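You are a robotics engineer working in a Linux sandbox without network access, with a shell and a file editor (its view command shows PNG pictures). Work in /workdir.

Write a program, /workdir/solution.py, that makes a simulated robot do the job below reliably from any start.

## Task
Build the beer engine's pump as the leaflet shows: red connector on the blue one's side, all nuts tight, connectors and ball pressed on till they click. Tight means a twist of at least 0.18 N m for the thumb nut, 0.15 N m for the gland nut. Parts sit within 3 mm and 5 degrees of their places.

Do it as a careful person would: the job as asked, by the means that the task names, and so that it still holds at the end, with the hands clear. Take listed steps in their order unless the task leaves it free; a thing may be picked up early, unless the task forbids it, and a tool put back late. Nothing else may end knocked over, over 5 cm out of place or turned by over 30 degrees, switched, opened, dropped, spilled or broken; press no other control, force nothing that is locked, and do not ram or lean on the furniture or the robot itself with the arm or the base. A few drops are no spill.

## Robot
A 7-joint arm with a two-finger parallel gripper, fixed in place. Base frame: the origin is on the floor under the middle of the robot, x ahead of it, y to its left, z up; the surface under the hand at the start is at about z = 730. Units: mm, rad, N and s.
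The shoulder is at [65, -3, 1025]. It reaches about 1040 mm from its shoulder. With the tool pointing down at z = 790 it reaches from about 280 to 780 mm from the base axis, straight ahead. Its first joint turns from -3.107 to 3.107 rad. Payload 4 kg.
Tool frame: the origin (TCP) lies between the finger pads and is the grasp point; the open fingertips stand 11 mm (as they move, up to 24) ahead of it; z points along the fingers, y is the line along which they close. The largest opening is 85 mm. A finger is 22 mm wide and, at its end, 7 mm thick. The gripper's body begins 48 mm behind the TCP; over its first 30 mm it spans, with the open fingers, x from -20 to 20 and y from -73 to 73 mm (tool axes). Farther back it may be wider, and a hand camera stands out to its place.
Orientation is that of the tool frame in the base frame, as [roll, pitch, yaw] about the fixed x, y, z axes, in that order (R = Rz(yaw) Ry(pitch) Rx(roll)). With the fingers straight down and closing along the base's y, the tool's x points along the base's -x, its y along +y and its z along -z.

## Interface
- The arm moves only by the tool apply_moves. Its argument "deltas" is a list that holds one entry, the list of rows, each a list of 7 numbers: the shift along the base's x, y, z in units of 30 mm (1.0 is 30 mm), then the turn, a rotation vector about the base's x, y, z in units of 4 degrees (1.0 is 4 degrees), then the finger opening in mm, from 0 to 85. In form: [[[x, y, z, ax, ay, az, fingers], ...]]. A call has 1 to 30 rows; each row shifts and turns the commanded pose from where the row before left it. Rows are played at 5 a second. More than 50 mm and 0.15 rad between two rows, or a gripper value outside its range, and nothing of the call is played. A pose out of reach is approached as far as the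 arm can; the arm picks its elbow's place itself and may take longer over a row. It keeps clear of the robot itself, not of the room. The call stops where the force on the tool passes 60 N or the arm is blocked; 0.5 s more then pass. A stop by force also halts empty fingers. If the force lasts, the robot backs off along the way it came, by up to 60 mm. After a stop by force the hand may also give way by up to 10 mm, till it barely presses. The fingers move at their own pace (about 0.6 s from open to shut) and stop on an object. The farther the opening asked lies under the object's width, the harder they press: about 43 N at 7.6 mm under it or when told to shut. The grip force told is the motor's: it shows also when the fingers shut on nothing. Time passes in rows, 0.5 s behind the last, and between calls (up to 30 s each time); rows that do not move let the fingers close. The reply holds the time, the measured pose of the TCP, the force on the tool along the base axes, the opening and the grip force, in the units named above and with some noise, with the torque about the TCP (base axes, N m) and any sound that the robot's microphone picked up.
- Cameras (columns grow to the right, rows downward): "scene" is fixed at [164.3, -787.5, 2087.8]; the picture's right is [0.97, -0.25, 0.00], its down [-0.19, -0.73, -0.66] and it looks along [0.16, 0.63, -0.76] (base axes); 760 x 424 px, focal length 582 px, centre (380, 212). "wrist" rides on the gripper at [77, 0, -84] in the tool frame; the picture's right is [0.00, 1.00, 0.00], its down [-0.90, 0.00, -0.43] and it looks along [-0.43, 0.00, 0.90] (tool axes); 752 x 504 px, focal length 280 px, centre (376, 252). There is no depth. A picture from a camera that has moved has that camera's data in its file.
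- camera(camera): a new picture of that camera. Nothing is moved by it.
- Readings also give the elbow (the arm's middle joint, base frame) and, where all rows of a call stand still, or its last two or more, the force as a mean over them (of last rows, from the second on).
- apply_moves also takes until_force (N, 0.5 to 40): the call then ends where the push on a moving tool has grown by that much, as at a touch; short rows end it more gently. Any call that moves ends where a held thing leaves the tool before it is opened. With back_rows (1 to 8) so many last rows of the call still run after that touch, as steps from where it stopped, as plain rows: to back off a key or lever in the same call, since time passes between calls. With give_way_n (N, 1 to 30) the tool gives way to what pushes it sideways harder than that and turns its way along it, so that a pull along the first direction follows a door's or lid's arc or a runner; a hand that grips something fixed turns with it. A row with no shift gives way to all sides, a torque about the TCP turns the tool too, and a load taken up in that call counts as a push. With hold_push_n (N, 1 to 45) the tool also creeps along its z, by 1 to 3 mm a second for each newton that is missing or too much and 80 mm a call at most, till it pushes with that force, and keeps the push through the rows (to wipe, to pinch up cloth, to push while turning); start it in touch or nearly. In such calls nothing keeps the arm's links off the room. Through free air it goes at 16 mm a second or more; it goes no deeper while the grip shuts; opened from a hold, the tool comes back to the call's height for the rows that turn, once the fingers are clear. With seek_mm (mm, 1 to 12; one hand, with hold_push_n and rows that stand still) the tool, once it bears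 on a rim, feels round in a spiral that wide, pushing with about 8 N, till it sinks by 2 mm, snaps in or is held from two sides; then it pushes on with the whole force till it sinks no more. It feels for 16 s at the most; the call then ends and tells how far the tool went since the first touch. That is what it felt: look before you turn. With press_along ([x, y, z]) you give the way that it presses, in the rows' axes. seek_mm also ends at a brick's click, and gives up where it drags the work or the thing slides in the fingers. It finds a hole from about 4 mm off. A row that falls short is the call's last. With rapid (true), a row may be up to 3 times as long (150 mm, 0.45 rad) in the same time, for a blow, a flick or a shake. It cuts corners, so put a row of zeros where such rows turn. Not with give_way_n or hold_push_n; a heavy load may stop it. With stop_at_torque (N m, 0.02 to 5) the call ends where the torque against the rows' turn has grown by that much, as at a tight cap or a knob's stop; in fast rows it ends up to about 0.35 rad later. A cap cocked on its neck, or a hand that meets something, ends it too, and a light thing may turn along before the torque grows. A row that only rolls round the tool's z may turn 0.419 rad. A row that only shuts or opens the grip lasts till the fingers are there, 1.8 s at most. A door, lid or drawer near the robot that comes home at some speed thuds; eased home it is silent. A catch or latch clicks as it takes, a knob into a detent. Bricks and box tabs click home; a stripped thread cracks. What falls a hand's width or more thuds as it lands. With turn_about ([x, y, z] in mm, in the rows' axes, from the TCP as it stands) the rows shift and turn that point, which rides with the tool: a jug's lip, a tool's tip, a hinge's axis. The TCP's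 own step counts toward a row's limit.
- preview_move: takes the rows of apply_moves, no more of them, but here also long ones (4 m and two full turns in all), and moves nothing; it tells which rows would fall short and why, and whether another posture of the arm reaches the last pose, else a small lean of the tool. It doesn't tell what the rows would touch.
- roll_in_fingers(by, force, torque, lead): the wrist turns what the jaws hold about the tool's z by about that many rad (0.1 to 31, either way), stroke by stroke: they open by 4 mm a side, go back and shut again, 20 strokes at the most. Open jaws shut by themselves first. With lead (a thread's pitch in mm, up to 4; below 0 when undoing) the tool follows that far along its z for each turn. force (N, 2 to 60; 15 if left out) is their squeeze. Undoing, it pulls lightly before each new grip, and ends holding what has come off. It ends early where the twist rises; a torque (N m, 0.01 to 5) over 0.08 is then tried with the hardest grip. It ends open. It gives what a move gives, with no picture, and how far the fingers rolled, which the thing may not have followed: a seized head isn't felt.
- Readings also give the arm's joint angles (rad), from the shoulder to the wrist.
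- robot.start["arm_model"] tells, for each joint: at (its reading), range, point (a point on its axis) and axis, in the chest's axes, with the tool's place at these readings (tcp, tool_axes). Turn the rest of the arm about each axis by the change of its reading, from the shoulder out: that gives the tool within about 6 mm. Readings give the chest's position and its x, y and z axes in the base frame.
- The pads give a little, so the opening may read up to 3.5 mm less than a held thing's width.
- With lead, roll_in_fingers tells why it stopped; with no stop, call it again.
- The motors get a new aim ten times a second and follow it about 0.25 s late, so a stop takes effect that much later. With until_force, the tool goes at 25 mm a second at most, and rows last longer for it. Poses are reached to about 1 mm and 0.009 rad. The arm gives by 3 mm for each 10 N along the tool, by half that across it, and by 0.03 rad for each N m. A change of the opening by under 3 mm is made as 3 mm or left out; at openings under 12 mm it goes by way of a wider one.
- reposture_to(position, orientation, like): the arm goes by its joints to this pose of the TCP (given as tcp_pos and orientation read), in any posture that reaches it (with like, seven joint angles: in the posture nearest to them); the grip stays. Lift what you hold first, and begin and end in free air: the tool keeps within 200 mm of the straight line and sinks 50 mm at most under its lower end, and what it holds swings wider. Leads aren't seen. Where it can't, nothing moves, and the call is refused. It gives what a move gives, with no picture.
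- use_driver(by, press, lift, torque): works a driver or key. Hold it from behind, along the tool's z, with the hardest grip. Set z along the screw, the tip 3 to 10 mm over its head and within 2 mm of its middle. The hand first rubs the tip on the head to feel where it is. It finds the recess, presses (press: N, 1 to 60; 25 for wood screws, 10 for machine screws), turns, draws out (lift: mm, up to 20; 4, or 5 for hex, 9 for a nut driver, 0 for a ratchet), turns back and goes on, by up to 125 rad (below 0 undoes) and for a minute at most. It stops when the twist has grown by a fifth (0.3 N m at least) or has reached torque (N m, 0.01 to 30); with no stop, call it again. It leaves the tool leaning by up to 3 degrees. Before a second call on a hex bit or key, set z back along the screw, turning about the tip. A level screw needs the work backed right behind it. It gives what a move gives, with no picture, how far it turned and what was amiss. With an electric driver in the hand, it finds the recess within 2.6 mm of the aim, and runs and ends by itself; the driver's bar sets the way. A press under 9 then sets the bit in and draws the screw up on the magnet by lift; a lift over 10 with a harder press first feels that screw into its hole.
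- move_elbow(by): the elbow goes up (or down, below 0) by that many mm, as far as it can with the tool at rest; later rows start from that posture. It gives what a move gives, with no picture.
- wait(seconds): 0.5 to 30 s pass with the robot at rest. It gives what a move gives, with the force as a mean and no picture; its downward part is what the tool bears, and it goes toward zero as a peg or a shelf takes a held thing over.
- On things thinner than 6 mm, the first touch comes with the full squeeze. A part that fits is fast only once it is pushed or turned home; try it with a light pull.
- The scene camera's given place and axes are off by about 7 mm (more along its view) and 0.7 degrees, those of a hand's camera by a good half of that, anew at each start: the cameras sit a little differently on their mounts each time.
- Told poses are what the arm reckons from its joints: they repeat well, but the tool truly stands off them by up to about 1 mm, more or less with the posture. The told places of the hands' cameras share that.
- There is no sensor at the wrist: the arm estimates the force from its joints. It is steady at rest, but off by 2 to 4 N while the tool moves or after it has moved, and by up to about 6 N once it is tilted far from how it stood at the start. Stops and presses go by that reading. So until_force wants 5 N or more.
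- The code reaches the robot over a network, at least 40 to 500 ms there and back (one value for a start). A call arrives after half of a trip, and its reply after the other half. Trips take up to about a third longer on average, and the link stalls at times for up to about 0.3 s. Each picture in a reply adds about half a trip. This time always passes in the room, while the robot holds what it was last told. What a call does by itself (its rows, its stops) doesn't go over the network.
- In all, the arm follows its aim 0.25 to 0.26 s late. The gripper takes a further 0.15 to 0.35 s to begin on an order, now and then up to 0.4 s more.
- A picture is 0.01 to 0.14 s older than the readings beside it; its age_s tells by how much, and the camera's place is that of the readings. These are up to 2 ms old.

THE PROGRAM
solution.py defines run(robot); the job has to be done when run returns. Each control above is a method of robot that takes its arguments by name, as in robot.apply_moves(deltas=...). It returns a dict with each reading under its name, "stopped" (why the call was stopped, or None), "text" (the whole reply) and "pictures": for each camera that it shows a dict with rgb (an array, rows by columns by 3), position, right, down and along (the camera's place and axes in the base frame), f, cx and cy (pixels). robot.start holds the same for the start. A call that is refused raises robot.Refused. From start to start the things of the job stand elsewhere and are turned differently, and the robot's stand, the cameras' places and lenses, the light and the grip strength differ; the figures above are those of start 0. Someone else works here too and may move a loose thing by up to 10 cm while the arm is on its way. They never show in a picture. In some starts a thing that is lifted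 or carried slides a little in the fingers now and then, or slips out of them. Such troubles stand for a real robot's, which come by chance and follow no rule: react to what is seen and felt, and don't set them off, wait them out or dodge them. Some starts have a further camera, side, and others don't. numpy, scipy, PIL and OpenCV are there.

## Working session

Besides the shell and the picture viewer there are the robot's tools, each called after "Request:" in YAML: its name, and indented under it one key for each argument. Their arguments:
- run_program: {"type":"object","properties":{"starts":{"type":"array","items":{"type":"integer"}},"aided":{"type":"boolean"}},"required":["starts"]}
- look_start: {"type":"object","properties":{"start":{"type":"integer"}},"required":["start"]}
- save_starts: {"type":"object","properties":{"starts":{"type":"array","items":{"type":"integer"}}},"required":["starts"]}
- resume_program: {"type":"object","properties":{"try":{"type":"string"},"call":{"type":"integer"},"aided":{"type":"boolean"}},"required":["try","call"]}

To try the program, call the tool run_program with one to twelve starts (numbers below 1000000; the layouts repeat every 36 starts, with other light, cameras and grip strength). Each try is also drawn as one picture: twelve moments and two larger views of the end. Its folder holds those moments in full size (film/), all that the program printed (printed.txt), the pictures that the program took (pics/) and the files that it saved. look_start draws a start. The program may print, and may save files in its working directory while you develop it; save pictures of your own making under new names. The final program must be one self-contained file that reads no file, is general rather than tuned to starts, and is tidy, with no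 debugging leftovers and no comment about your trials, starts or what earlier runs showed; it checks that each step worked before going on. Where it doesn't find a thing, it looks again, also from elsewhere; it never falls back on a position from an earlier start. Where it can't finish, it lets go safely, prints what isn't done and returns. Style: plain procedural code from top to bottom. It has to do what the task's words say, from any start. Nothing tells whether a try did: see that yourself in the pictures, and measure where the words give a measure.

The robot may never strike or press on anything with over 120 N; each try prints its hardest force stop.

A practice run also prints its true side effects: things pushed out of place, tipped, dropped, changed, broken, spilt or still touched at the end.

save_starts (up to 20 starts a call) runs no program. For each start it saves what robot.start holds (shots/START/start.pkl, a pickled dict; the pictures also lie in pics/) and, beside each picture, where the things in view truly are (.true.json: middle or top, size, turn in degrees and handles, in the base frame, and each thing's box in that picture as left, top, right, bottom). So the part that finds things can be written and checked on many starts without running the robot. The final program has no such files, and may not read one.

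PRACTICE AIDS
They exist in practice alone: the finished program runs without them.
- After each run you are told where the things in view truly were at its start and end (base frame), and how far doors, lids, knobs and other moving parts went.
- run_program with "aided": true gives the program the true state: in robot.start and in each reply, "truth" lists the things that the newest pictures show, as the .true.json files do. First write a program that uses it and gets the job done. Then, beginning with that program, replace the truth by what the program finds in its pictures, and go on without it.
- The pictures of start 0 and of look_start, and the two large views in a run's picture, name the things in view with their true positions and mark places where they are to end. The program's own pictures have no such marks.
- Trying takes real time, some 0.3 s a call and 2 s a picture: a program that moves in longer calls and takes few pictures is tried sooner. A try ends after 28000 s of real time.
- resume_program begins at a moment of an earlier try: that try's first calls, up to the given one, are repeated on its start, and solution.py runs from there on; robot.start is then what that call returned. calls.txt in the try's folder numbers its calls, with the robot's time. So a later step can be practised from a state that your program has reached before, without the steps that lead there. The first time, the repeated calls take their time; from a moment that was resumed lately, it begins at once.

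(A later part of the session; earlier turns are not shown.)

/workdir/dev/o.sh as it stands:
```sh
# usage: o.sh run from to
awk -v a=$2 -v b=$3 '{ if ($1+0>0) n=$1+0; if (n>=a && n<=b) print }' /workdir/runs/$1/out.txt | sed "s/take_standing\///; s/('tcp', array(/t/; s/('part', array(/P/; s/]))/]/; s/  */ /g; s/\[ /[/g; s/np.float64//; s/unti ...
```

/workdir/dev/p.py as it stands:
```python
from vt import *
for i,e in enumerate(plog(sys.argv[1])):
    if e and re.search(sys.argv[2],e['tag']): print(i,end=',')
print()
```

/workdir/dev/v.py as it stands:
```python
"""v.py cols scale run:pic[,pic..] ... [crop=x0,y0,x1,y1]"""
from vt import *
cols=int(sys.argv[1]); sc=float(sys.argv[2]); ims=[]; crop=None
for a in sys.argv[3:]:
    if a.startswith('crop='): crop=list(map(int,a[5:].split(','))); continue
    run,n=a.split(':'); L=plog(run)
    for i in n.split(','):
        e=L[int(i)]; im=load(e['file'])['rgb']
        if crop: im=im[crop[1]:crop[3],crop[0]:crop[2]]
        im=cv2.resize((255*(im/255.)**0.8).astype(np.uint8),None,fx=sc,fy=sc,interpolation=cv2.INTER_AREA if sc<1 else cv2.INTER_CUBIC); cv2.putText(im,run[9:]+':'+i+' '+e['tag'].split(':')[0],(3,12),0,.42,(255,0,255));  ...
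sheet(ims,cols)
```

Request:
run_program:
  starts: [144,145,146,147,150,152,153,157,166,174]
  aided: true

```text
start 144: the program ran to its end; ended at 1750 s after 640 calls; force stops 0; side effects: none; picture: runs/021_start144/film.png
truly, at the start (base frame, mm): pump base middle [454.0, 313.0, 808.0], turned -45.0 degrees; foot valve middle [163.0, 487.0, 743.0], turned 89.0 degrees; bottom seal middle [322.0, 201.0, 734.0], turned 8.0 degrees; pump barrel middle [240.0, 554.0, 777.0], turned -149.0 degrees; piston middle [326.0, 431.0, 810.0], turned 6.0 degrees; flap valve middle [7.0, 503.0, 736.0], turned -142.0 degrees; top seal middle [233.0, 381.0, 734.0], turned -171.0 degrees; top block middle [661.0, 226.0, 747.0], turned -14.0 degrees; gland seal middle [827.0, 154.0, 734.0], turned -123.0 degrees; thumb nut middle [374.0, 118.0, 737.0], turned 51.0 degrees; thumb nut middle [538.0, 190.0, 737.0], turned 18.0 degrees; thumb nut middle [634.0, 41.0, 737.0], turned -98.0 degrees; thumb nut middle [541.0, 59.0, 737.0], turned 58.0 degrees; gland nut middle [565.0, -24.0, 741.0], turned -83.0 degrees; rod ball middle [590.0, 108.0, 739.0], turned -22.0 degrees; inlet connector middle [470.0, 67.0, 739.0], turned 133.0 degrees
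truly, at the end (base frame, mm): pump base middle [454.0, 313.0, 808.0], turned -45.0 degrees; bottom seal middle [467.0, 325.0, 760.0], turned -8.0 degrees; pump barrel middle [467.0, 326.0, 811.0], turned -174.0 degrees; piston middle [467.0, 326.0, 851.0], turned -19.0 degrees; top block middle [467.0, 326.0, 871.0], turned -45.0 degrees; thumb nut middle [523.0, 325.0, 882.0], turned 35.0 degrees; thumb nut middle [466.0, 269.0, 882.0], turned 49.0 degrees; thumb nut middle [467.0, 382.0, 882.0], turned -85.0 degrees; thumb nut middle [410.0, 325.0, 882.0], turned 31.0 degrees; gland nut middle [467.0, 326.0, 891.0], turned -67.0 degrees; rod ball middle [467.0, 326.0, 934.0], turned 125.0 degrees; inlet connector middle [413.0, 272.0, 776.0], turned -36.0 degrees; outlet connector middle [440.0, 298.0, 894.0], turned -62.0 degrees; leaflet middle [747.0, 494.0, 863.0], turned -48.0 degrees
16 fitted; flap valve@202 heard: thud

start 145: the program ran to its end; ended at 2069 s after 604 calls; force stops 0; side effects: none; picture: runs/021_start145/film.png
truly, at the start (base frame, mm): pump base middle [343.0, 310.0, 808.0], turned 136.0 degrees; foot valve middle [425.0, 386.0, 743.0], turned -149.0 degrees; bottom seal middle [37.0, 542.0, 734.0], turned 17.0 degrees; pump barrel middle [191.0, 566.0, 777.0], turned 42.0 degrees; piston middle [91.0, 616.0, 810.0], turned 85.0 degrees; flap valve middle [112.0, 421.0, 736.0], turned -109.0 degrees; top seal middle [443.0, 457.0, 734.0], turned 31.0 degrees; top block middle [678.0, 299.0, 747.0], turned -36.0 degrees; gland seal middle [330.0, 523.0, 734.0], turned -104.0 degrees; thumb nut middle [539.0, 47.0, 737.0], turned -151.0 degrees; thumb nut middle [787.0, 148.0, 737.0], turned 140.0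 degrees; thumb nut middle [527.0, 232.0, 737.0], turned -133.0 degrees; thumb nut middle [478.0, 88.0, 737.0], turned 137.0 degrees; gland nut middle [201.0, 375.0, 741.0], turned 65.0 degrees; rod ball middle [563.0, -20.0, 739.0], turned -102.0 degrees; inlet connector middle [578.0, 382.0, 739.0], turned -118.0 degrees
truly, at the end (base frame, mm): pump base middle [343.0, 310.0, 808.0], turned 136.0 degrees; bottom seal middle [331.0, 298.0, 760.0], turned -38.0 degrees; pump barrel middle [331.0, 298.0, 811.0], turned 8.0 degrees; piston middle [331.0, 298.0, 851.0], turned 39.0 degrees; flap valve middle [331.0, 297.0, 799.0], turned -154.0 degrees; top block middle [331.0, 299.0, 871.0], turned 136.0 degrees; thumb nut middle [387.0, 298.0, 882.0], turned -174.0 degrees; thumb nut middle [330.0, 354.0, 882.0], turned -180.0 degrees; thumb nut middle [331.0, 241.0, 882.0], turned -144.0 degrees; thumb nut middle [274.0, 297.0, 882.0], turned 156.0 degrees; gland nut middle [331.0, 299.0, 891.0], turned 18.0 degrees; rod ball middle [331.0, 298.0, 934.0], turned -25.0 degrees; inlet connector middle [384.0, 352.0, 776.0], turned 134.0 degrees; outlet connector middle [359.0, 327.0, 895.0], turned 133.0 degrees
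16 fitted; flap valve@172 heard: thud

start 146: the program ran to its end; ended at 1487 s after 449 calls; force stops 0; side effects: none; picture: runs/021_start146/film.png
truly, at the start (base frame, mm): pump base middle [519.0, 467.0, 808.0], turned 26.0 degrees; foot valve middle [432.0, 378.0, 743.0], turned 25.0 degrees; bottom seal middle [267.0, 421.0, 734.0], turned 83.0 degrees; pump barrel middle [244.0, 683.0, 777.0], turned 98.0 degrees; piston middle [277.0, 544.0, 810.0], turned -99.0 degrees; flap valve middle [394.0, 609.0, 736.0], turned 34.0 degrees; top seal middle [148.0, 523.0, 734.0], turned -171.0 degrees; top block middle [632.0, 301.0, 747.0], turned 144.0 degrees; gland seal middle [596.0, 159.0, 734.0], turned -30.0 degrees; thumb nut middle [825.0, 92.0, 737.0], turned 142.0 degrees; thumb nut middle [802.0, 6.0, 737.0], turned -155.0 degrees; thumb nut middle [453.0, 199.0, 737.0], turned 139.0 degrees; thumb nut middle [638.0, 71.0, 737.0], turned 165.0 degrees; gland nut middle [391.0, 340.0, 741.0], turned 81.0 degrees; rod ball middle [439.0, 149.0, 739.0], turned -152.0 degrees; inlet connector middle [731.0, 150.0, 739.0], turned 122.0 degrees
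truly, at the end (base frame, mm): pump base middle [508.0, 449.0, 808.0], turned 30.0 degrees; bottom seal middle [500.0, 464.0, 760.0], turned 63.0 degrees; pump barrel middle [500.0, 465.0, 811.0], turned 59.0 degrees; piston middle [499.0, 465.0, 851.0], turned -118.0 degrees; top seal middle [150.0, 526.0, 734.0], turned -171.0 degrees; top block middle [499.0, 464.0, 871.0], turned 31.0 degrees; gland seal middle [596.0, 159.0, 734.0], turned -30.0 degrees; thumb nut middle [554.0, 450.0, 882.0], turned 136.0 degrees; thumb nut middle [445.0, 479.0, 882.0], turned -150.0 degrees; thumb nut middle [513.0, 519.0, 882.0], turned 133.0 degrees; thumb nut middle [485.0, 410.0, 882.0], turned 172.0 degrees; gland nut middle [391.0, 340.0, 741.0], turned 81.0 degrees; rod ball middle [439.0, 149.0, 739.0], turned -152.0 degrees; inlet connector middle [731.0, 150.0, 739.0], turned 122.0 degrees; outlet connector middle [823.0, 251.0, 739.0], turned -103.0 degrees; leaflet middle [748.0, 549.0, 863.0], turned -46.0 degrees
11 fitted; flap valve@209 heard: thud; top block@251 stopped in row 5: the held thing left the tool; the commande; top block@252: it slipped out of the fingers; thumb nut 4@421: the hand has no room at the pump; thumb nut 4@433: the hand has no room at the pump; thumb nut 4@447: the hand has no room at the pump

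start 147: the program ran to its end; ended at 1918 s after 665 calls; force stops 0; side effects: none; picture: runs/021_start147/film.png
truly, at the start (base frame, mm): pump base middle [490.0, -41.0, 808.0], turned -99.0 degrees; foot valve middle [582.0, -153.0, 743.0], turned -107.0 degrees; bottom seal middle [344.0, 151.0, 734.0], turned 150.0 degrees; pump barrel middle [515.0, 268.0, 777.0], turned 51.0 degrees; piston middle [366.0, 404.0, 810.0], turned -130.0 degrees; flap valve middle [552.0, 108.0, 736.0], turned 111.0 degrees; top seal middle [662.0, 390.0, 734.0], turned -172.0 degrees; top block middle [389.0, -313.0, 747.0], turned 9.0 degrees; gland seal middle [317.0, -203.0, 734.0], turned 27.0 degrees; thumb nut middle [291.0, -73.0, 737.0], turned -15.0 degrees; thumb nut middle [308.0, 51.0, 737.0], turned 129.0 degrees; thumb nut middle [622.0, -228.0, 737.0], turned 156.0 degrees; thumb nut middle [288.0, -282.0, 737.0], turned -106.0 degrees; gland nut middle [736.0, -283.0, 741.0], turned 62.0 degrees; rod ball middle [621.0, -146.0, 739.0], turned -6.0 degrees; inlet connector middle [546.0, -207.0, 739.0], turned -125.0 degrees
truly, at the end (base frame, mm): pump base middle [490.0, -41.0, 808.0], turned -99.0 degrees; bottom seal middle [507.0, -43.0, 760.0], turned 111.0 degrees; pump barrel middle [508.0, -44.0, 811.0], turned 12.0 degrees; piston middle [508.0, -44.0, 851.0], turned 171.0 degrees; top block middle [508.0, -44.0, 871.0], turned -99.0 degrees; thumb nut middle [474.0, 2.0, 882.0], turned 156.0 degrees; thumb nut middle [541.0, -89.0, 882.0], turned -59.0 degrees; thumb nut middle [553.0, -10.0, 882.0], turned 147.0 degrees; thumb nut middle [462.0, -77.0, 882.0], turned -53.0 degrees; gland nut middle [508.0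, -44.0, 891.0], turned 51.0 degrees; rod ball middle [508.0, -44.0, 934.0], turned 80.0 degrees; inlet connector middle [432.0, -32.0, 776.0], turned 123.0 degrees; outlet connector middle [469.0, -38.0, 895.0], turned 135.0 degrees; leaflet middle [830.0, 58.0, 863.0], turned -85.0 degrees
16 fitted; foot valve@49: the hand has no room at the pump; gland seal@436 stopped in row 1: the held thing left the tool; the commande

start 150: the program ran to its end; ended at 1400 s after 517 calls; force stops 0; side effects: none; picture: runs/021_start150/film.png
truly, at the start (base frame, mm): pump base middle [468.0, 39.0, 808.0], turned 85.0 degrees; foot valve middle [372.0, -107.0, 743.0], turned -73.0 degrees; bottom seal middle [367.0, 382.0, 734.0], turned 161.0 degrees; pump barrel middle [625.0, 30.0, 777.0], turned -157.0 degrees; piston middle [389.0, 263.0, 810.0], turned 142.0 degrees; flap valve middle [331.0, 58.0, 736.0], turned -9.0 degrees; top seal middle [598.0, 216.0, 734.0], turned 48.0 degrees; top block middle [569.0, -217.0, 747.0], turned -21.0 degrees; gland seal middle [586.0, 128.0, 734.0], turned 154.0 degrees; thumb nut middle [469.0, 165.0, 737.0], turned -75.0 degrees; thumb nut middle [288.0, -104.0, 737.0], turned 143.0 degrees; thumb nut middle [710.0, -326.0, 737.0], turned -82.0 degrees; thumb nut middle [312.0, -44.0, 737.0], turned 175.0 degrees; gland nut middle [629.0, -53.0, 741.0], turned -141.0 degrees; rod ball middle [388.0, -356.0, 739.0], turned 6.0 degrees; inlet connector middle [575.0, -436.0, 739.0], turned -1.0 degrees
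truly, at the end (base frame, mm): pump base middle [468.0, 39.0, 808.0], turned 85.0 degrees; bottom seal middle [450.0, 40.0, 760.0], turned 117.0 degrees; pump barrel middle [451.0, 40.0, 811.0], turned -162.0 degrees; piston middle [451.0, 41.0, 851.0], turned 108.0 degrees; flap valve middle [451.0, 41.0, 799.0], turned -49.0 degrees; top block middle [451.0, 40.0, 871.0], turned 84.0 degrees; gland seal middle [538.0, 88.0, 742.0], turned 143.0 degrees; thumb nut middle [414.0, 84.0, 882.0], turned -131.0 degrees; thumb nut middle [407.0, 4.0, 882.0], turned -77.0 degrees; thumb nut middle [494.0, 76.0, 882.0], turned -45.0 degrees; thumb nut middle [487.0, -3.0, 882.0], turned -23.0 degrees; gland nut middle [629.0, -53.0, 741.0], turned -141.0 degrees; rod ball middle [388.0, -356.0, 739.0], turned 6.0 degrees; inlet connector middle [575.0, -436.0, 739.0], turned -1.0 degrees; outlet connector middle [401.0, -246.0, 739.0], turned -108.0 degrees
11 fitted; gland seal@452 heard: thud | stopped in row 10: the held thing left the too; gland seal@453: it slipped out of the fingers; gland seal@484: it is not to be found; gland seal@515: it is not to be found

start 152: the program ran to its end; ended at 384 s after 288 calls; force stops 0; side effects: none; picture: runs/021_start152/film.png
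truly, at the start (base frame, mm): pump base middle [517.0, 361.0, 808.0], turned -19.0 degrees; foot valve middle [474.0, 217.0, 743.0], turned -57.0 degrees; bottom seal middle [222.0, 389.0, 734.0], turned 126.0 degrees; pump barrel middle [499.0, 554.0, 777.0], turned -27.0 degrees; piston middle [139.0, 457.0, 810.0], turned 118.0 degrees; flap valve middle [141.0, 611.0, 736.0], turned 179.0 degrees; top seal middle [196.0, 727.0, 734.0], turned 95.0 degrees; top block middle [759.0, 209.0, 747.0], turned -170.0 degrees; gland seal middle [684.0, 24.0, 734.0], turned -77.0 degrees; thumb nut middle [616.0, 150.0, 737.0], turned 169.0 degrees; thumb nut middle [542.0, 148.0, 737.0], turned -45.0 degrees; thumb nut middle [646.0, 243.0, 737.0], turned 138.0 degrees; thumb nut middle [411.0, 211.0, 737.0], turned -138.0 degrees; gland nut middle [623.0, 455.0, 741.0], turned 54.0 degrees; rod ball middle [669.0, 95.0, 739.0], turned -170.0 degrees; inlet connector middle [573.0, 205.0, 739.0], turned 166.0 degrees
truly, at the end (base frame, mm): pump base middle [517.0, 361.0, 808.0], turned -19.0 degrees; bottom seal middle [522.0, 377.0, 760.0], turned 117.0 degrees; pump barrel middle [524.0, 378.0, 811.0], turned -7.0 degrees; piston middle [525.0, 378.0, 851.0], turned 79.0 degrees; flap valve middle [531.0, 380.0, 927.0], turned 131.0 degrees; top seal middle [196.0, 727.0, 734.0], turned 95.0 degrees; top block middle [759.0, 209.0, 747.0], turned -170.0 degrees; gland seal middle [684.0, 24.0, 734.0], turned -77.0 degrees; thumb nut middle [616.0, 150.0, 737.0], turned 169.0 degrees; thumb nut middle [542.0, 148.0, 737.0], turned -45.0 degrees; thumb nut middle [646.0, 243.0, 737.0], turned 138.0 degrees; thumb nut middle [411.0, 211.0, 737.0], turned -138.0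 degrees; gland nut middle [332.0, 465.0, 741.0], turned 15.0 degrees; rod ball middle [669.0, 95.0, 739.0], turned -170.0 degrees; inlet connector middle [573.0, 205.0, 739.0], turned 166.0 degrees; outlet connector middle [428.0, 120.0, 739.0], turned 33.0 degrees
4 fitted; flap valve@214 stopped in row 2: the held thing left the tool; the commande; flap valve@222 stopped in row 2: the held thing left the tool; the commande; flap valve@223: it slipped out of the fingers; flap valve@254: it is not to be found; flap valve@286: it is not to be found

start 153: the program ran to its end; ended at 1826 s after 657 calls; force stops 0; side effects: none; picture: runs/021_start153/film.png
truly, at the start (base frame, mm): pump base middle [423.0, -79.0, 808.0], turned 102.0 degrees; foot valve middle [623.0, 239.0, 743.0], turned -37.0 degrees; bottom seal middle [408.0, 185.0, 734.0], turned -180.0 degrees; pump barrel middle [640.0, 59.0, 777.0], turned -104.0 degrees; piston middle [575.0, -56.0, 810.0], turned -45.0 degrees; flap valve middle [541.0, 53.0, 736.0], turned 176.0 degrees; top seal middle [345.0, 357.0, 734.0], turned -121.0 degrees; top block middle [647.0, -191.0, 747.0], turned 179.0 degrees; gland seal middle [415.0, 61.0, 734.0], turned -137.0 degrees; thumb nut middle [426.0, -225.0, 737.0], turned 138.0 degrees; thumb nut middle [563.0, -150.0, 737.0], turned 174.0 degrees; thumb nut middle [622.0, -444.0, 737.0], turned 161.0 degrees; thumb nut middle [329.0, -237.0, 737.0], turned 145.0 degrees; gland nut middle [420.0, -382.0, 741.0], turned 70.0 degrees; rod ball middle [600.0, -384.0, 739.0], turned 49.0 degrees; inlet connector middle [309.0, -291.0, 739.0], turned -115.0 degrees
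truly, at the end (base frame, mm): pump base middle [422.0, -80.0, 808.0], turned 102.0 degrees; bottom seal middle [405.0, -84.0, 760.0], turned 154.0 degrees; pump barrel middle [406.0, -84.0, 811.0], turned -101.0 degrees; piston middle [406.0, -84.0, 851.0], turned -53.0 degrees; flap valve middle [407.0, -84.0, 799.0], turned 142.0 degrees; top block middle [406.0, -83.0, 871.0], turned 102.0 degrees; thumb nut middle [358.0, -53.0, 882.0], turned 127.0 degrees; thumb nut middle [375.0, -131.0, 882.0], turned 161.0 degrees; thumb nut middle [436.0, -36.0, 882.0], turned -149.0 degrees; thumb nut middle [453.0, -114.0, 882.0], turned 146.0 degrees; gland nut middle [406.0, -83.0, 891.0], turned 102.0 degrees; rod ball middle [406.0, -84.0, 934.0], turned -127.0 degrees; inlet connector middle [480.0, -67.0, 776.0], turned -26.0 degrees; outlet connector middle [444.0, -75.0, 894.0], turned -121.0 degrees
16 fitted;

start 157: the program ran to its end; ended at 597 s after 526 calls; force stops 0; side effects: none; picture: runs/021_start157/film.png
truly, at the start (base frame, mm): pump base middle [353.0, 294.0, 808.0], turned -46.0 degrees; foot valve middle [498.0, 595.0, 743.0], turned -128.0 degrees; bottom seal middle [140.0, 463.0, 734.0], turned 146.0 degrees; pump barrel middle [410.0, 432.0, 777.0], turned 20.0 degrees; piston middle [374.0, 504.0, 810.0], turned 154.0 degrees; flap valve middle [278.0, 391.0, 736.0], turned 128.0 degrees; top seal middle [29.0, 642.0, 734.0], turned 36.0 degrees; top block middle [550.0, 324.0, 747.0], turned -137.0 degrees; gland seal middle [636.0, 115.0, 734.0], turned -40.0 degrees; thumb nut middle [609.0, 533.0, 737.0], turned 101.0 degrees; thumb nut middle [530.0, 153.0, 737.0], turned 158.0 degrees; thumb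 nut middle [439.0, 213.0, 737.0], turned 54.0 degrees; thumb nut middle [700.0, 300.0, 737.0], turned 157.0 degrees; gland nut middle [642.0, 9.0, 741.0], turned 37.0 degrees; rod ball middle [616.0, 385.0, 739.0], turned -27.0 degrees; inlet connector middle [464.0, 109.0, 739.0], turned -51.0 degrees
truly, at the end (base frame, mm): pump base middle [353.0, 294.0, 808.0], turned -46.0 degrees; bottom seal middle [367.0, 307.0, 760.0], turned 110.0 degrees; pump barrel middle [367.0, 307.0, 811.0], turned 4.0 degrees; piston middle [366.0, 307.0, 851.0], turned 139.0 degrees; flap valve middle [366.0, 306.0, 799.0], turned 124.0 degrees; top seal middle [373.0, 294.0, 858.0], turned -16.0 degrees; top block middle [520.0, 445.0, 747.0], turned -93.0 degrees; gland seal middle [636.0, 115.0, 734.0], turned -40.0 degrees; thumb nut middle [609.0, 533.0, 737.0], turned 101.0 degrees; thumb nut middle [530.0, 153.0, 737.0], turned 158.0 degrees; thumb nut middle [700.0, 300.0, 737.0], turned 157.0 degrees; gland nut middle [642.0, 9.0, 741.0], turned 37.0 degrees; rod ball middle [616.0, 385.0, 739.0], turned -27.0 degrees; inlet connector middle [464.0, 109.0, 739.0], turned -51.0 degrees; outlet connector middle [672.0, 225.0, 739.0], turned 132.0 degrees; leaflet middle [690.0, 654.0, 863.0], turned -46.0 degrees
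6 fitted; top block@322: it does not go on; top block@425: it does not go on; top block@518: it does not go on

start 166: the program ran to its end; ended at 1837 s after 754 calls; force stops 0; side effects: none; picture: runs/021_start166/film.png
truly, at the start (base frame, mm): pump base middle [581.0, 90.0, 808.0], turned 86.0 degrees; foot valve middle [293.0, 23.0, 743.0], turned 158.0 degrees; bottom seal middle [405.0, 158.0, 734.0], turned 59.0 degrees; pump barrel middle [576.0, 282.0, 777.0], turned -127.0 degrees; piston middle [430.0, 443.0, 810.0], turned -111.0 degrees; flap valve middle [694.0, 353.0, 736.0], turned -43.0 degrees; top seal middle [341.0, 287.0, 734.0], turned -108.0 degrees; top block middle [403.0, -271.0, 747.0], turned 126.0 degrees; gland seal middle [344.0, -94.0, 734.0], turned 88.0 degrees; thumb nut middle [275.0, 122.0, 737.0], turned -25.0 degrees; thumb nut middle [402.0, 43.0, 737.0], turned -87.0 degrees; thumb nut middle [399.0, -133.0, 737.0], turned 78.0 degrees; thumb nut middle [490.0, -426.0, 737.0], turned -99.0 degrees; gland nut middle [642.0, -38.0, 741.0], turned -59.0 degrees; rod ball middle [520.0, -20.0, 739.0], turned 79.0 degrees; inlet connector middle [524.0, -67.0, 739.0], turned 95.0 degrees
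truly, at the end (base frame, mm): pump base middle [581.0, 90.0, 808.0], turned 86.0 degrees; bottom seal middle [563.0, 92.0, 760.0], turned 47.0 degrees; pump barrel middle [564.0, 92.0, 811.0], turned -160.0 degrees; piston middle [563.0, 92.0, 851.0], turned -156.0 degrees; top block middle [564.0, 92.0, 871.0], turned 87.0 degrees; thumb nut middle [521.0, 54.0, 882.0], turned 56.0 degrees; thumb nut middle [606.0, 129.0, 882.0], turned -71.0 degrees; thumb nut middle [526.0, 134.0, 882.0], turned 73.0 degrees; thumb nut middle [601.0, 49.0, 882.0], turned -124.0 degrees; gland nut middle [564.0, 92.0, 891.0], turned -117.0 degrees; rod ball middle [520.0, -20.0, 739.0], turned 79.0 degrees; inlet connector middle [524.0, -67.0, 739.0], turned 95.0 degrees; outlet connector middle [584.0, -208.0, 739.0], turned 56.0 degrees; leaflet middle [795.0, -23.0, 863.0], turned -90.0 degrees
13 fitted; flap valve@281: it does not go on; top block@443: it does not go on; blue connector@701: it could not be gripped; blue connector@726: it could not be gripped; blue connector@752: it could not be gripped

start 174: the program ran to its end; ended at 2061 s after 726 calls; force stops 0; side effects: none; picture: runs/021_start174/film.png
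truly, at the start (base frame, mm): pump base middle [399.0, 438.0, 808.0], turned 104.0 degrees; foot valve middle [374.0, 754.0, 743.0], turned 45.0 degrees; bottom seal middle [147.0, 764.0, 734.0], turned 152.0 degrees; pump barrel middle [226.0, 705.0, 777.0], turned 21.0 degrees; piston middle [18.0, 654.0, 810.0], turned -14.0 degrees; flap valve middle [411.0, 857.0, 736.0], turned 95.0 degrees; top seal middle [194.0, 472.0, 734.0], turned -177.0 degrees; top block middle [679.0, 228.0, 747.0], turned 115.0 degrees; gland seal middle [336.0, 306.0, 734.0], turned 112.0 degrees; thumb nut middle [360.0, 630.0, 737.0], turned -136.0 degrees; thumb nut middle [710.0, 28.0, 737.0], turned 176.0 degrees; thumb nut middle [528.0, 370.0, 737.0], turned -10.0 degrees; thumb nut middle [491.0, 178.0, 737.0], turned 49.0 degrees; gland nut middle [643.0, 418.0, 741.0], turned 41.0 degrees; rod ball middle [597.0, 132.0, 739.0], turned 74.0 degrees; inlet connector middle [551.0, 163.0, 739.0], turned -62.0 degrees
truly, at the end (base frame, mm): pump base middle [399.0, 438.0, 808.0], turned 104.0 degrees; top block middle [382.0, 434.0, 871.0], turned 104.0 degrees; thumb nut middle [411.0, 482.0, 882.0], turned 11.0 degrees; thumb nut middle [353.0, 385.0, 882.0], turned -168.0 degrees; thumb nut middle [333.0, 463.0, 882.0], turned -44.0 degrees; thumb nut middle [431.0, 405.0, 882.0], turned 97.0 degrees; gland nut middle [382.0, 434.0, 891.0], turned 13.0 degrees; rod ball middle [382.0, 434.0, 934.0], turned -17.0 degrees; inlet connector middle [456.0, 452.0, 776.0], turned -27.0 degrees; outlet connector middle [420.0, 444.0, 895.0], turned -126.0 degrees
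16 fitted; flap valve@260 heard: thud
```

```bash
cd /workdir; for r in 144 145 147 153 174; do echo "-- $r"; grep "> measure" runs/021_start$r/out.txt | sed 's/array//g; s/np.float64//g; s/  */ /g; s/> measure //; s/\([0-9]\.[0-9][0-9]\)[0-9]*/\1/g' | cut -c1-130; done | head -60
```

```text
-- 144
 foot valve (([-0.05, 0.28, 25.67]), (0.00)) 0.88 0.64 [(([-0.87, 1.67, 39. ]), 0)]
 bottom seal (([ 0.16, 0.47, 25.46]), (0.04)) 0.89 0.72 [(([-1.03, 1.61, 30. ]), 0)]
 barrel (([-0.09, 0.41, 33.83]), (0.00)) 0.72 0.0 [(([-0.94, 1.56, 81. ]), 0)]
 piston (([-0.76, 0.86, 40.87]), (0.00)) 0.87 0.25 [(([ -0.87, 1.66, 121. ]), 0)]
 flap valve (([-1.09, 1. , 64.58]), (0.02)) 0.9 0.41 [(([-1.55, 2.35, 69. ]), 0)]
 top seal (([ -0.07, 1.17, 123.63]), (0.01)) 0.87 0.8 [(([ -1.07, 1.64, 127. ]), 0)]
 top block (([ 0.04, 0.89, 123.57]), (0.00)) 0.83 0.59 [(([ -0.81, 2.12, 127. ]), 0), (([ -0.81, 2.12, 141. ]), 0)]
 thumb nut 1 (([ 40.14, 40.4 , 144.71]), (0.00)) 0.87 0.48 [(([ 39.37, 41.36, 152. ]), 0)]
 thumb nut 2 (([-40.03, -39.98, 144.3 ]), (0.00)) 0.91 0.35 [(([-40.18, -39.56, 152. ]), 0)]
 thumb nut 3 (([-40.08, 40.15, 144.69]), (0.01)) 0.86 0.61 [(([-40.62, 41.25, 152. ]), 0)]
 thumb nut 4 (([ 40.22, -39.99, 144.49]), (0.01)) 0.9 0.68 [(([ 38.96, -38.89, 152. ]), 0)]
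 gland seal (([ -0.13, 1.11, 158.24]), (0.00)) 0.76 0.61 [(([ -0.88, 1.92, 163. ]), 0)]
 gland nut (([ 0.25, 0.29, 148.37]), (0.05)) 0.8 0.56 [(([ -0.91, 1.86, 163. ]), 0), (([ -0.91, 1.86, 161. ]), 0)]
 blue connector None 0.0 0.0 [(([ -0.32, -74.5 , 46. ]), 0)]
 red connector (([ 0.4 , -38.37, 144.71]), (0.00)) 0.87 0.32 [(([ 0.11, -37.12, 164. ]), 0)]
 ball (([ -0.33, 1.66, 187.38]), (0.02)) 0.85 0.36 [(([ -0.89, 1.86, 204. ]), 0)]
-- 145
 foot valve (([ 0.28, -0.22, 25.34]), (0.00)) 0.91 0.57 [(([ 0.5 , -0.77, 39. ]), 0)]
 bottom seal (([-0.41, -0.83, 26.03]), (0.02)) 0.9 0.81 [(([-0.11, -1.32, 30. ]), 0)]
 barrel (([ 0.57, -0.96, 33.97]), (0.00)) 0.75 0.0 [(([-0.26, -1.4 , 81. ]), 0)]
 piston (([-0.1 , -1.46, 40.66]), (0.00)) 0.91 0.37 [(([ -0.24, -2.84, 121. ]), 0)]
 flap valve (([ 0.2 , -1.43, 74.32]), (0.01)) 0.57 0.32 [(([-0.81, -2.14, 69. ]), 0)]
 top seal (([ 0.63, -1.25, 123.56]), (0.01)) 0.83 0.8 [(([ 0.65, -2.02, 127. ]), 0)]
 top block (([ 0.34, -0.77, 123.49]), (0.00)) 0.88 0.67 [(([ 0.39, -2.25, 127. ]), 0), (([ -0.31, -1.53, 141. ]), 0)]
 thumb nut 1 (([ 40.01, 39.71, 144.37]), (0.00)) 0.91 0.6 [(([ 39.76, 38.63, 152. ]), 0)]
 thumb nut 2 (([-40.02, -40.03, 144.36]), (0.01)) 0.86 0.61 [(([-40.6, -40.5, 152. ]), 0)]
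 thumb nut 3 (([-40.13, 39.77, 144.6 ]), (0.00)) 0.93 0.64 [(([-40.02, 39.02, 152. ]), 0)]
 thumb nut 4 (([ 39.87, -40.04, 144.31]), (0.01)) 0.88 0.61 [(([ 39.59, -40.86, 152. ]), 0)]
 gland seal (([ 0.06, -0.94, 156.9 ]), (0.00)) 0.65 0.76 [(([ 0.17, -1.99, 163. ]), 0)]
 gland nut (([ 0.46, -0.98, 148.37]), (0.01)) 0.84 0.77 [(([ 0.28, -2.2 , 163. ]), 0), (([ 0.28, -2.2 , 161. ]), 0)]
 blue connector (([ 0.03, -76.07, 27.95]), (0.03)) 0.86 0.06 [(([ 0.08, -78.01, 46. ]), 2)]
 red connector (([ 0.49, -39.99, 145.64]), (0.03)) 0.83 0.14 []
 ball (([ 0.31, -1.61, 187.73]), (0.01)) 0.84 0.38 [(([ -0.38, -1.44, 204. ]), 1)]
-- 147
 foot valve (([-0.5 , -0.91, 22.99]), (0.02)) 0.75 0.55 [(([ 0.14, 0.38, 39. ]), 0)]
 bottom seal (([-0.38, -0.78, 25.18]), (0.02)) 0.82 0.76 [(([ 0.18, 0.42, 30. ]), 0)]
 barrel (([-0.01, 1.49, 34.22]), (0.00)) 0.68 0.0 [(([ 0.17, 1.37, 81. ]), 0)]
 piston (([-0.7 , 1.57, 41.75]), (0.00)) 0.74 0.16 [(([ -0.01, 2.49, 121. ]), 0)]
 flap valve (([-0.35, 1.94, 63. ]), (0.02)) 0.8 0.34 [(([-0.28, 3.47, 69. ]), 0)]
 top seal (([ -0.28, 0.54, 122.49]), (0.01)) 0.72 0.65 [(([ 0.15, 1.66, 127. ]), 0)]
 top block (([ 1.19, 0.33, 123.5 ]), (0.00)) 0.79 0.51 [(([ 0.46, 1.51, 127. ]), 0), (([ 1.45, 1.65, 141. ]), 0)]
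 thumb nut 1 (([ 40.17, 39.94, 144.6 ]), (0.00)) 0.9 0.58 [(([ 40.73, 40.9 , 152. ]), 0)]
 thumb nut 2 (([-39.52, -39.51, 144.89]), (0.01)) 0.87 0.59 [(([-38.95, -38.62, 152. ]), 0)]
 thumb nut 3 (([-39.37, 40.1 , 144.82]), (0.00)) 0.91 0.58 [(([-39.11, 41.04, 152. ]), 0)]
 thumb nut 4 (([ 40.34, -39.76, 144.21]), (0.01)) 0.88 0.55 [(([ 40.69, -38.53, 152. ]), 0)]
 gland seal (([ 0.45, 1.77, 154.56]), (0.00)) 0.65 0.57 [(([ 0.11, 1.74, 163. ]), 0)]
 gland nut (([ 1.09, 0.15, 147.92]), (0.04)) 0.84 0.57 [(([ 1.26, 1.91, 161. ]), 0)]
 blue connector None 0.0 0.0 [(([ 0.86, -75.06, 46. ]), 0)]
 red connector (([ 0.82, -38.2 , 144.48]), (0.00)) 0.8 0.22 [(([ 1.33, -37.57, 165. ]), 0)]
 ball (([ 0.45, 1.7 , 187.34]), (0.01)) 0.76 0.36 [(([ 1.1 , 1.97, 204. ]), 1)]
-- 153
 foot valve (([-0.04, -0.61, 25.27]), (0.01)) 0.68 0.61 [(([-0.14, -0.97, 39. ]), 0)]
 bottom seal (([-0.21, 0.29, 25.33]), (0.03)) 0.86 0.76 [(([ 0.21, 0.76, 30. ]), 0)]
 barrel (([ 0.25, -0.59, 34.09]), (0.00)) 0.77 0.0 [(([ 0. , 0.14, 81. ]), 0)]
 piston (([-0.84, -1.37, 40.86]), (0.00)) 0.89 0.15 [(([ -1.15, -0.58, 121. ]), 0)]
 flap valve (([-1.28, -1.78, 63.74]), (0.01)) 0.8 0.39 [(([-1.26, -1.61, 69. ]), 0)]
 top seal (([ -0.62, -1.74, 123.26]), (0.02)) 0.85 0.78 [(([ -0.31, -1.05, 127. ]), 0)]
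 top block (([ 0.52, 0.16, 123.23]), (0.00)) 0.86 0.61 [(([ -0.17, -1.02, 127. ]), 0), (([ 0.04, -0.04, 141. ]), 0)]
 thumb nut 1 (([ 40.2 , 40. , 144.07]), (0.00)) 0.91 0.62 [(([ 40.52, 40.02, 152. ]), 0)]
```

```bash
cd /workdir && grep -h "roll_in\|hold_push" runs/021_start144/out.txt | sed "s/  */ /g; s/('part', array(/P/; s/('tcp', array(/t/; s/q \[[^]]*\]//" | cut -c1-330
```

```text
 278 435s screw_tight roll_in_fingers P[ 39.62, 41.85, 149.2 ])) F [-1.2 0.5 0.3] w 38.8 0.1  fingers rolled: 15.882
 279 508s screw_tight roll_in_fingers P[ 39.42, 41.48, 148.5 ])) F [-0.4 0.1 0. ] w 38.8 0.0  fingers rolled: 15.708
 280 557s screw_tight roll_in_fingers P[ 41.11, 41.28, 148.6 ])) F [-1.5 0.5 -0.4] w 38.4 0.0  fingers rolled: 6.51 | stopped: the twist at the wrist rose to the torque asked for
 301 648s screw_tight roll_in_fingers P[-41.11, -38.85, 149.41])) F [-0.6 0.7 -0.7] w 38.4 0.0  fingers rolled: 15.708
 302 708s screw_tight roll_in_fingers P[-41.4 , -38.95, 148.4 ])) F [ 0.4 0.1 -0.9] w 38.4 0.1  fingers rolled: 12.566
 303 771s screw_tight roll_in_fingers P[-39.84, -39.97, 148.71])) F [-0.9 1.1 0.7] w 38.4 0.0  fingers rolled: 9.652 | stopped: the twist at the wrist rose to the torque asked for
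 326 862s screw_tight roll_in_fingers P[-40.43, 40.44, 148.9 ])) F [-1.4 1.7 0.7] w 38.4 0.0  fingers rolled: 15.882
 327 935s screw_tight roll_in_fingers P[-40.4 , 40.33, 146.4 ])) F [-1.3 -0.5 0.3] w 38.4 0.1  fingers rolled: 15.708
 328 983s screw_tight roll_in_fingers P[-40.52, 39.99, 145.9 ])) F [-1.1 1.1 0.3] w 38.4 0.0  fingers rolled: 6.301 | stopped: the twist at the wrist rose to the torque asked for
 353 1079s screw_tight roll_in_fingers P[ 39.85, -38.74, 149. ])) F [-1.7 1.6 -0.5] w 38.8 0.1  fingers rolled: 16.93
 354 1138s screw_tight roll_in_fingers P[ 39.85, -38.77, 149.2 ])) F [-1.4 0.5 0.2] w 38.8 0.0  fingers rolled: 12.566
 355 1192s screw_tight roll_in_fingers P[ 39.44, -39.11, 148.3 ])) F [-1. 0.8 0.2] w 39.3 0.1  fingers rolled: 8.482 | stopped: the twist at the wrist rose to the torque asked for
 369 1221s tighten_again/screw_tight roll_in_fingers t[522.8, 324.1, 905.7])) F [-1.1 0.9 -0.4] w 39.3 0.1  fingers rolled: 0.14 | stopped: the twist at the wrist rose to the torque asked for
 375 1250s tighten_again/screw_tight roll_in_fingers t[410.2, 324.1, 905.4])) F [ 0. 1.4 -0.8] w 38.4 0.0  fingers rolled: 1.204 | stopped: the twist at the wrist rose to the torque asked for
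 381 1272s tighten_again/screw_tight roll_in_fingers t[466. , 380.8, 905.3])) F [-1. 0. -0.7] w 38.4 0.1  fingers rolled: 0.384 | stopped: the twist at the wrist rose to the torque asked for
 387 1291s tighten_again/screw_tight roll_in_fingers t[466.1, 267.6, 905.2])) F [-1.1 -0.2 -0.3] w 38.4 0.0  fingers rolled: 0.035 | stopped: the twist at the wrist rose to the torque asked for
 450 1436s screw_tight roll_in_fingers P[ -0.53, 0.51, 151.7 ])) F [-1.2 0.3 -0.3] w 51.7 0.1  fingers rolled: 15.882
 451 1473s screw_tight roll_in_fingers P[ 0.14, 1.75, 151.9 ])) F [-2.3 0.3 0. ] w 52.0 0.0  fingers rolled: 3.368 | stopped: the twist at the wrist rose to the torque asked for
 494 1533s press hold_push_n=18 P[ -0.26, -74.52, 25.91])) F [-3.6 -0.3 17.9] w 18.9 35.8  heard: snap
 588 1676s press hold_push_n=18 P[ 0.05, -38.65, 144.4 ])) F [-4.3 -1.3 18.3] w 18.9 36.1  heard: snap
 630 1736s press hold_push_n=18 P[ 0.24, 2.38, 188.31])) F [-3.2 -0.9 18.3] w 20.7 35.5  
 631 1738s press hold_push_n=25 P[ 0.01, 3. , 187.11])) F [-5.1 -3. 24.6] w 20.7 35.6  heard: snap
```

```bash
cd /workdir && bash dev/o.sh 021_start146 213 258 190 | sed 's/ q \[[^]]*\]//'; python3 dev/p.py 021_start146 'top seal'
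```

```text
 213 362s measure/inspect/lf/travel t[484.2, 465.8, 939. ] F [-0.3 -0.4 1.7] w 59.9 0.1 
 214 pic 57 measure/inspect/lf/look
 > refit_pump 0.4 [500.21 464.32 730.2 ] 0.82
 > measure flap valve (([0.95, 0.01, 64.23]), (0.02142648692712725)) 0.85 0.3 [(([0.79, 1.06, 68.79]), 0)]
== top seal 214
 215 366s take/lf/travel t[148.3, 522. , 880.4] F [1.8 2.7 -0.2] w 13.7 0.1 
 216 pic 58 take/lf/look
 > confirm top seal True [149.25 523.15 730. ] [0. 0. 1.] 0.95
 217 368s take/travel t[148.9, 523.1, 795.4] F [1.6 3.4 -0.4] w 13.7 0.0 
 218 369s take/travel t[149. , 523. , 780.6] F [0.5 -0.6 0.5] w 13.7 0.1 
 219 pic 59 take/look
 > confirm top seal True [149.32 523.39 730. ] [0. 0. 1.] 0.91
 > confirm top seal True [149.27 523.32 730. ] [0. 0. 1.] 0.92
 220 372s take uf=12 t[149.1, 523.3, 758.3] F [1.3 -0.3 0.9] w 13.7 0.0 
 221 373s take t[149.2, 523.7, 755.4] F [0.7 0. 0.5] w 13.7 0.0 
 222 375s take/set_grip t[149.1, 523.7, 755.9] F [0.7 0. 0.4] w 28.8 0.1 
 223 376s take/pause wait t[149.1, 523.7, 756. ] F [0.9 -0.1 0.5] w 28.8 0.1 
 224 378s take P[-273.89, 227.61, 29.03] F [0.5 1.2 -0.8] w 28.1 0.1 
 225 pic 60 take/look
 > check_hold top seal [7.83 -0.28 39.15] [0.02 0. -1. ] [0.33, 0.55]
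 226 383s bring/travel P[0.69, 0.38, 223.07] F [0. 0.9 -0.9] w 31.1 0.0 
 227 384s bring/travel P[0.76, 0.57, 213.67] F [1.7 1.7 0.8] w 31.1 0.1 
 228 pic 61 bring/look
 > check_hold top seal [7.98 -0.61 39.16] [0.02 0. -1. ] [0.32, 0.38]
 > refit_pump 0.09 [500.25 464.32 730.2 ] 0.86
 > sight top seal [1.67 0.6 ] 0.74
 229 388s bring/hold_at uf=10 P[1.69, 1.05, 150.68] F [0. 1.3 -0.8] w 31.1 0.1 
 231 pic 62 bring/look
 > check_hold top seal [7.73 -0.89 39.15] [0.02 0. -1. ] [0.46, 0.42]
 > sight top seal [0.89 0.19] 0.87
 232 392s feel_in/hold_at uf=10 P[0.09, 0.73, 131.91] F [-0.4 2. -0.5] w 31.1 0.1 
 234 395s feel_in/lower uf=6 P[1.15, 0.26, 123.7 ] F [0.4 0.3 -1.8] w 31.1 0.1 
 235 396s let_go/set_grip t[495.5, 456.9, 893.2] F [0.2 0. -2.3] w 17.3 0.1 
 236 397s let_go/rise t[495.1, 457. , 917.3] F [0.1 0.8 -1.6] w 17.3 0.0 
 237 400s measure/inspect/lf/travel t[500.9, 447.9, 956.2] F [0.9 0.4 -0.5] w 60.8 0.1 
 238 pic 63 measure/inspect/lf/look
 239 405s measure/inspect/lf/travel t[483.9, 464.6, 956.3] F [0.3 0.6 -0.7] w 60.8 0.0 
 240 pic 64 measure/inspect/lf/look
 > refit_pump 0.2 [500.38 464.44 730.2 ] 0.83
 > measure top seal (([1.03, 0.39, 124.53]), (0.018577737304966143)) 0.43 0.0 []
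== top block 240
 241 408s take/lf/travel t[632.9, 300.2, 962. ] F [0.2 -0.3 -0.1] w 44.8 0.1 
 242 409s take/lf/travel t[632.8, 299.8, 900.7] F [0.5 -0.8 -0.1] w 44.8 0.0 
 243 pic 65 take/lf/look
 > confirm top block True [632.03 300.21 730. ] [0. 0. 1.] 0.9
 244 412s take/travel t[631.5, 300. , 802.5] F [2.1 2.2 -0.4] w 44.8 0.0 
 245 pic 66 take/look
 > confirm top block True [632.18 300.18 730. ] [0. 0. 1.] 0.91
 > confirm top block True [632.14 300.19 730. ] [0. 0. 1.] 0.9
 246 414s take uf=12 t[631.5, 300.1, 779.4] F [-0.7 0.2 0.1] w 44.8 0.1 
 248 416s take t[631.8, 300.3, 777.6] F [-0.3 1.5 0.4] w 44.8 0.0 
 249 418s take/set_grip t[631.8, 300.4, 777.8] F [-0.3 1.2 0.6] w 23.9 28.8 
 250 420s take/pause wait t[631.8, 300.4, 777.8] F [-0.3 1.4 0.5] w 23.9 29.3 
 251 422s take P[32.22, -207.77, 29. ] F [0.3 0.9 -0.9] w 0.0 22.1 stopped in row 5: the held thing left the tool; the commanded pose is now the measured one
 252 pic 67 take/look
top block: it slipped out of the fingers
 253 424s make_safe/rise t[632.3, 300.9, 836. ] F [0.2 0.4 -1.1] w 0.0 21.8 
== top block 253
 254 426s take/lf/travel t[632.2, 300.5, 903.1] F [0.1 1. -0.8] w 43.6 0.0 
 255 pic 68 take/lf/look
 > confirm top block True [632.47 300.3 730. ] [0. 0. 1.] 0.9
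 256 428s take/travel t[632.8, 300. , 803.5] F [0.2 2.1 -0.1] w 43.6 0.1 
 257 pic 69 take/look
 > confirm top block True [632.34 300.33 730. ] [0. 0. 1.] 0.91
 > confirm top block True [632.37 300.32 730. ] [0. 0. 1.] 0.9
 258 430s take uf=12 t[632.5, 300.2, 780.5] F [0. 0.5 0.6] w 43.6 0.1 
58,59,60,61,62,63,64,
```

```bash
cd /workdir && python3 - <<'EOF'
import re,glob,collections,numpy as np
D=collections.defaultdict(list)
for f in sorted(glob.glob('runs/021_*/out.txt')):
    for l in open(f):
        m=re.match(r'\s+> check_hold (.*?) \[(.*?)\] \[(.*?)\] \[(.*?), (.*?)\]',l)
        if m: D[m[1].rstrip(' 1234')].append((float(m[4]),float(m[5]),f[14:17],np.array(m[2].split(),float).round(1).tolist(),np.array(m[3].split(),float)[:2].tolist()))
for k,v in D.items():
    a=np.array([x[0] for x in v]); print(k,len(v),np.percentile(a,[0,10,50,100]).round(2))
    for x in v:
        if x[1]>x[0]+.15 or x[0]<.5: print('     ',x)
EOF
```

```text
foot valve 34 [0.65 0.74 0.9  0.97]
      (0.65, 0.84, '147', [-3.8, -0.0, 50.7], [-0.14, 0.01])
bottom seal 31 [0.49 0.61 0.82 0.9 ]
      (0.61, 0.8, '152', [-1.3, -0.1, 28.6], [0.01, -0.01])
      (0.49, 0.87, '174', [-2.9, 0.2, 28.9], [0.2, -0.02])
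barrel 31 [0.58 0.64 0.75 0.8 ]
piston 20 [0.73 0.78 0.86 0.92]
flap valve 40 [0.45 0.52 0.58 0.82]
      (0.48, 0.6, '146', [-0.1, -0.1, 28.6], [-0.0, 0.0])
      (0.46, 0.55, '147', [-0.2, 0.4, 29.1], [-0.0, -0.0])
      (0.49, 0.67, '152', [-5.6, -0.2, 36.7], [0.02, 0.0])
      (0.45, 0.55, '152', [-4.7, -0.2, 36.7], [0.02, 0.0])
      (0.52, 0.69, '166', [-7.3, 0.4, 37.4], [0.13, 0.01])
top seal 27 [0.32 0.57 0.79 0.88]
      (0.33, 0.55, '146', [7.8, -0.3, 39.2], [0.02, 0.0])
      (0.32, 0.38, '146', [8.0, -0.6, 39.2], [0.02, 0.0])
      (0.46, 0.42, '146', [7.7, -0.9, 39.2], [0.02, 0.0])
      (0.75, 0.91, '150', [0.3, -0.3, 25.4], [-0.02, 0.01])
top block 46 [0.6  0.72 0.86 0.91]
thumb nut 75 [0.76 0.84 0.93 0.97]
gland seal 18 [0.49 0.64 0.73 0.83]
      (0.49, 0.46, '147', [-0.3, 0.4, 26.3], [-0.0, 0.0])
gland nut 14 [0.65 0.69 0.74 0.78]
blue connector 17 [0.66 0.72 0.81 0.87]
red connector 22 [0.4  0.73 0.8  0.86]
      (0.4, 0.53, '144', [-21.8, 5.4, 11.9], [0.91, -0.25])
ball 18 [0.73 0.75 0.78 0.82]
```

```bash
cd /workdir && L=$(grep -n "== top seal" runs/021_start157/out.txt | head -1 | awk '{print $NF}'); bash dev/o.sh 021_start157 $((L+5)) $((L+30)) 170 | sed 's/ q \[[^]]*\]//'; python3 dev/p.py 021_start157 'top seal'
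```

```text
 197 pic 55 take/look
 > confirm top seal True [29.05 642.11 730. ] [0. 0. 1.] 0.89
 > confirm top seal True [29.04 642.08 730. ] [0. 0. 1.] 0.91
 198 262s take uf=12 t[28.5, 642.2, 758.8] F [2. -0.2 -0.3] w 14.0 0.1 
 200 264s take t[28.5, 641.7, 756.5] F [1.3 0.4 -1.2] w 14.0 0.1 
 201 265s take/set_grip t[28.4, 641.9, 756.9] F [0.8 -0.4 0.4] w 29.5 0.0 
 202 266s take/pause wait t[28.4, 641.8, 756.9] F [0.6 -0.4 0.6] w 29.5 0.2 
 203 268s take P[-476.06, -6.23, 27.4 ] F [1.7 0. 0.7] w 29.5 0.1 
 204 pic 56 take/look
 > check_hold top seal [0.16 0.44 26.91] [0. 0. -1.] [0.85, 0.89]
 205 273s bring/travel P[-0.02, -1.1 , 222.59] F [1.4 -2.1 0. ] w 29.5 0.0 
 206 274s bring/travel P[-0.58, -0.67, 215.39] F [1.9 -0.4 -0.9] w 29.5 0.0 
 207 pic 57 bring/look
 > check_hold top seal [-0.5 0.16 26.91] [0. 0. -1.] [0.85, 0.9]
 > refit_pump 0.42 [366.33 306.15 730. ] 0.89
 > sight top seal [-0.28 0.79] 0.84
 208 277s bring/hold_at uf=10 P[-0.79, 0.01, 152.89] F [0.2 0.4 0.2] w 29.5 0.1 
 210 pic 58 bring/look
 > check_hold top seal [0.12 0.3 26.91] [-0. 0. -1.] [0.79, 0.71]
 > sight top seal [-0.31 1.2 ] 0.91
 211 279s feel_in/hold_at uf=10 P[-0.73, 0.85, 134.09] F [-0.3 0. 2. ] w 29.5 0.1 
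 214 282s feel_in/lower uf=6 P[-0.44, 1.51, 125.39] F [0.8 -1.1 3.5] w 29.5 0.1 
 215 283s let_go/set_grip t[367.1, 307.7, 882.3] F [1.3 -0.6 4. ] w 17.2 0.6 
 216 284s let_go/rise t[367.3, 308. , 906.5] F [1.5 0.4 0. ] w 17.2 0.0 
 217 286s measure/inspect/lf/travel t[350. , 308.6, 958.5] F [1.6 0.8 1. ] w 60.5 0.0 
 218 pic 59 measure/inspect/lf/look
 219 290s measure/inspect/lf/travel t[367.3, 291. , 958.7] F [1.4 -0.3 -0.7] w 60.5 0.0 
 220 pic 60 measure/inspect/lf/look
 > refit_pump 0.09 [366.55 306.45 730. ] 0.9
 > measure top seal (([0.21, 1.54, 128.27]), (0.028917276040322345)) 0.42 0.14 [(([9.84, -0.6 , 128. ]), 31)]
== top block 220
 221 294s take/lf/travel t[550.1, 324.5, 979.1] F [1.4 -0.1 -1.7] w 44.5 0.0 
 222 295s take/lf/travel t[549.3, 324.6, 903.7] F [0.8 -1.2 -0.3] w 44.5 0.1 
54,55,56,57,58,59,60,
```

```bash
cd /workdir/dev && python3 v.py 3 2.2 crop=270,170,480,380 021_start157:58,59,60 021_start146:60,62,63; for r in 144 145 147 150 153 166 174; do grep -A40 "== top seal" ../runs/021_start$r/out.txt | grep "feel_in/lower\|let_go/set" | head -2 | sed "s/  */ /g; s/('part', array(/P/; s/('tcp', array(/t/; s/q \[[^]]*\]//"; done
```

```text
 228 305s feel_in/lower until_force=6 P[ 0.23, 1.69, 126.9 ])) F [-0.8 0.5 0.1] w 29.9 0.1  stopped in row 4: the force on the tool changed by as much as was asked; the commanded pose now lies on the row's line, as far along as the tool got
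 229 307s let_go/set_grip t[467.6, 326.2, 883.9])) F [-1.5 0.6 -0.2] w 17.2 0.1  
 203 347s feel_in/lower until_force=6 P[ 0.43, -2.28, 125.8 ])) F [-0.7 -1.6 3.1] w 30.5 0.1  stopped in row 3: the force on the tool changed by as much as was asked; the commanded pose now lies on the row's line, as far along as the tool got
 204 349s let_go/set_grip t[331.4, 298.8, 882.2])) F [-0.5 -1.4 2.9] w 16.8 0.0  
 216 363s feel_in/lower until_force=6 P[ -0.14, 1.59, 125.9 ])) F [ 0. -0.8 0.6] w 29.6 0.2  stopped in row 4: the force on the tool changed by as much as was asked; the commanded pose now lies on the row's line, as far along as the tool got
 217 365s let_go/set_grip t[507.3, -42.8, 882.2])) F [ 0. -0.8 -0.1] w 18.0 0.0  
 206 266s feel_in/lower until_force=6 P[ -0.37, -2.68, 126.58])) F [-0.3 -0.8 6.3] w 29.9 0.0  
 207 268s let_go/set_grip t[453.5, 39.7, 882. ])) F [-0.8 -1.8 6.3] w 17.1 0.1  
 238 364s feel_in/lower until_force=6 P[ -0.89, -1.15, 125.4 ])) F [-1.2 0.6 2.4] w 30.0 0.0  
 239 365s let_go/set_grip t[407.9, -83.5, 882.1])) F [-2.1 0.7 4.6] w 17.5 0.0  
 344 431s feel_in/lower until_force=6 P[ 0.75, -1.69, 125.8 ])) F [-1.5 -1.8 5.2] w 30.0 0.1  
 345 433s let_go/set_grip t[565.4, 92.1, 882.3])) F [-1.8 -1.8 5.8] w 17.7 0.3  
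 290 456s feel_in/lower until_force=6 P[ 0.17, -2.08, 125.6 ])) F [-1.3 1.3 2.7] w 30.0 0.0  
 291 457s let_go/set_grip t[384. , 434.7, 882.3])) F [-0.6 0.6 3.4] w 17.3 0.1  
```

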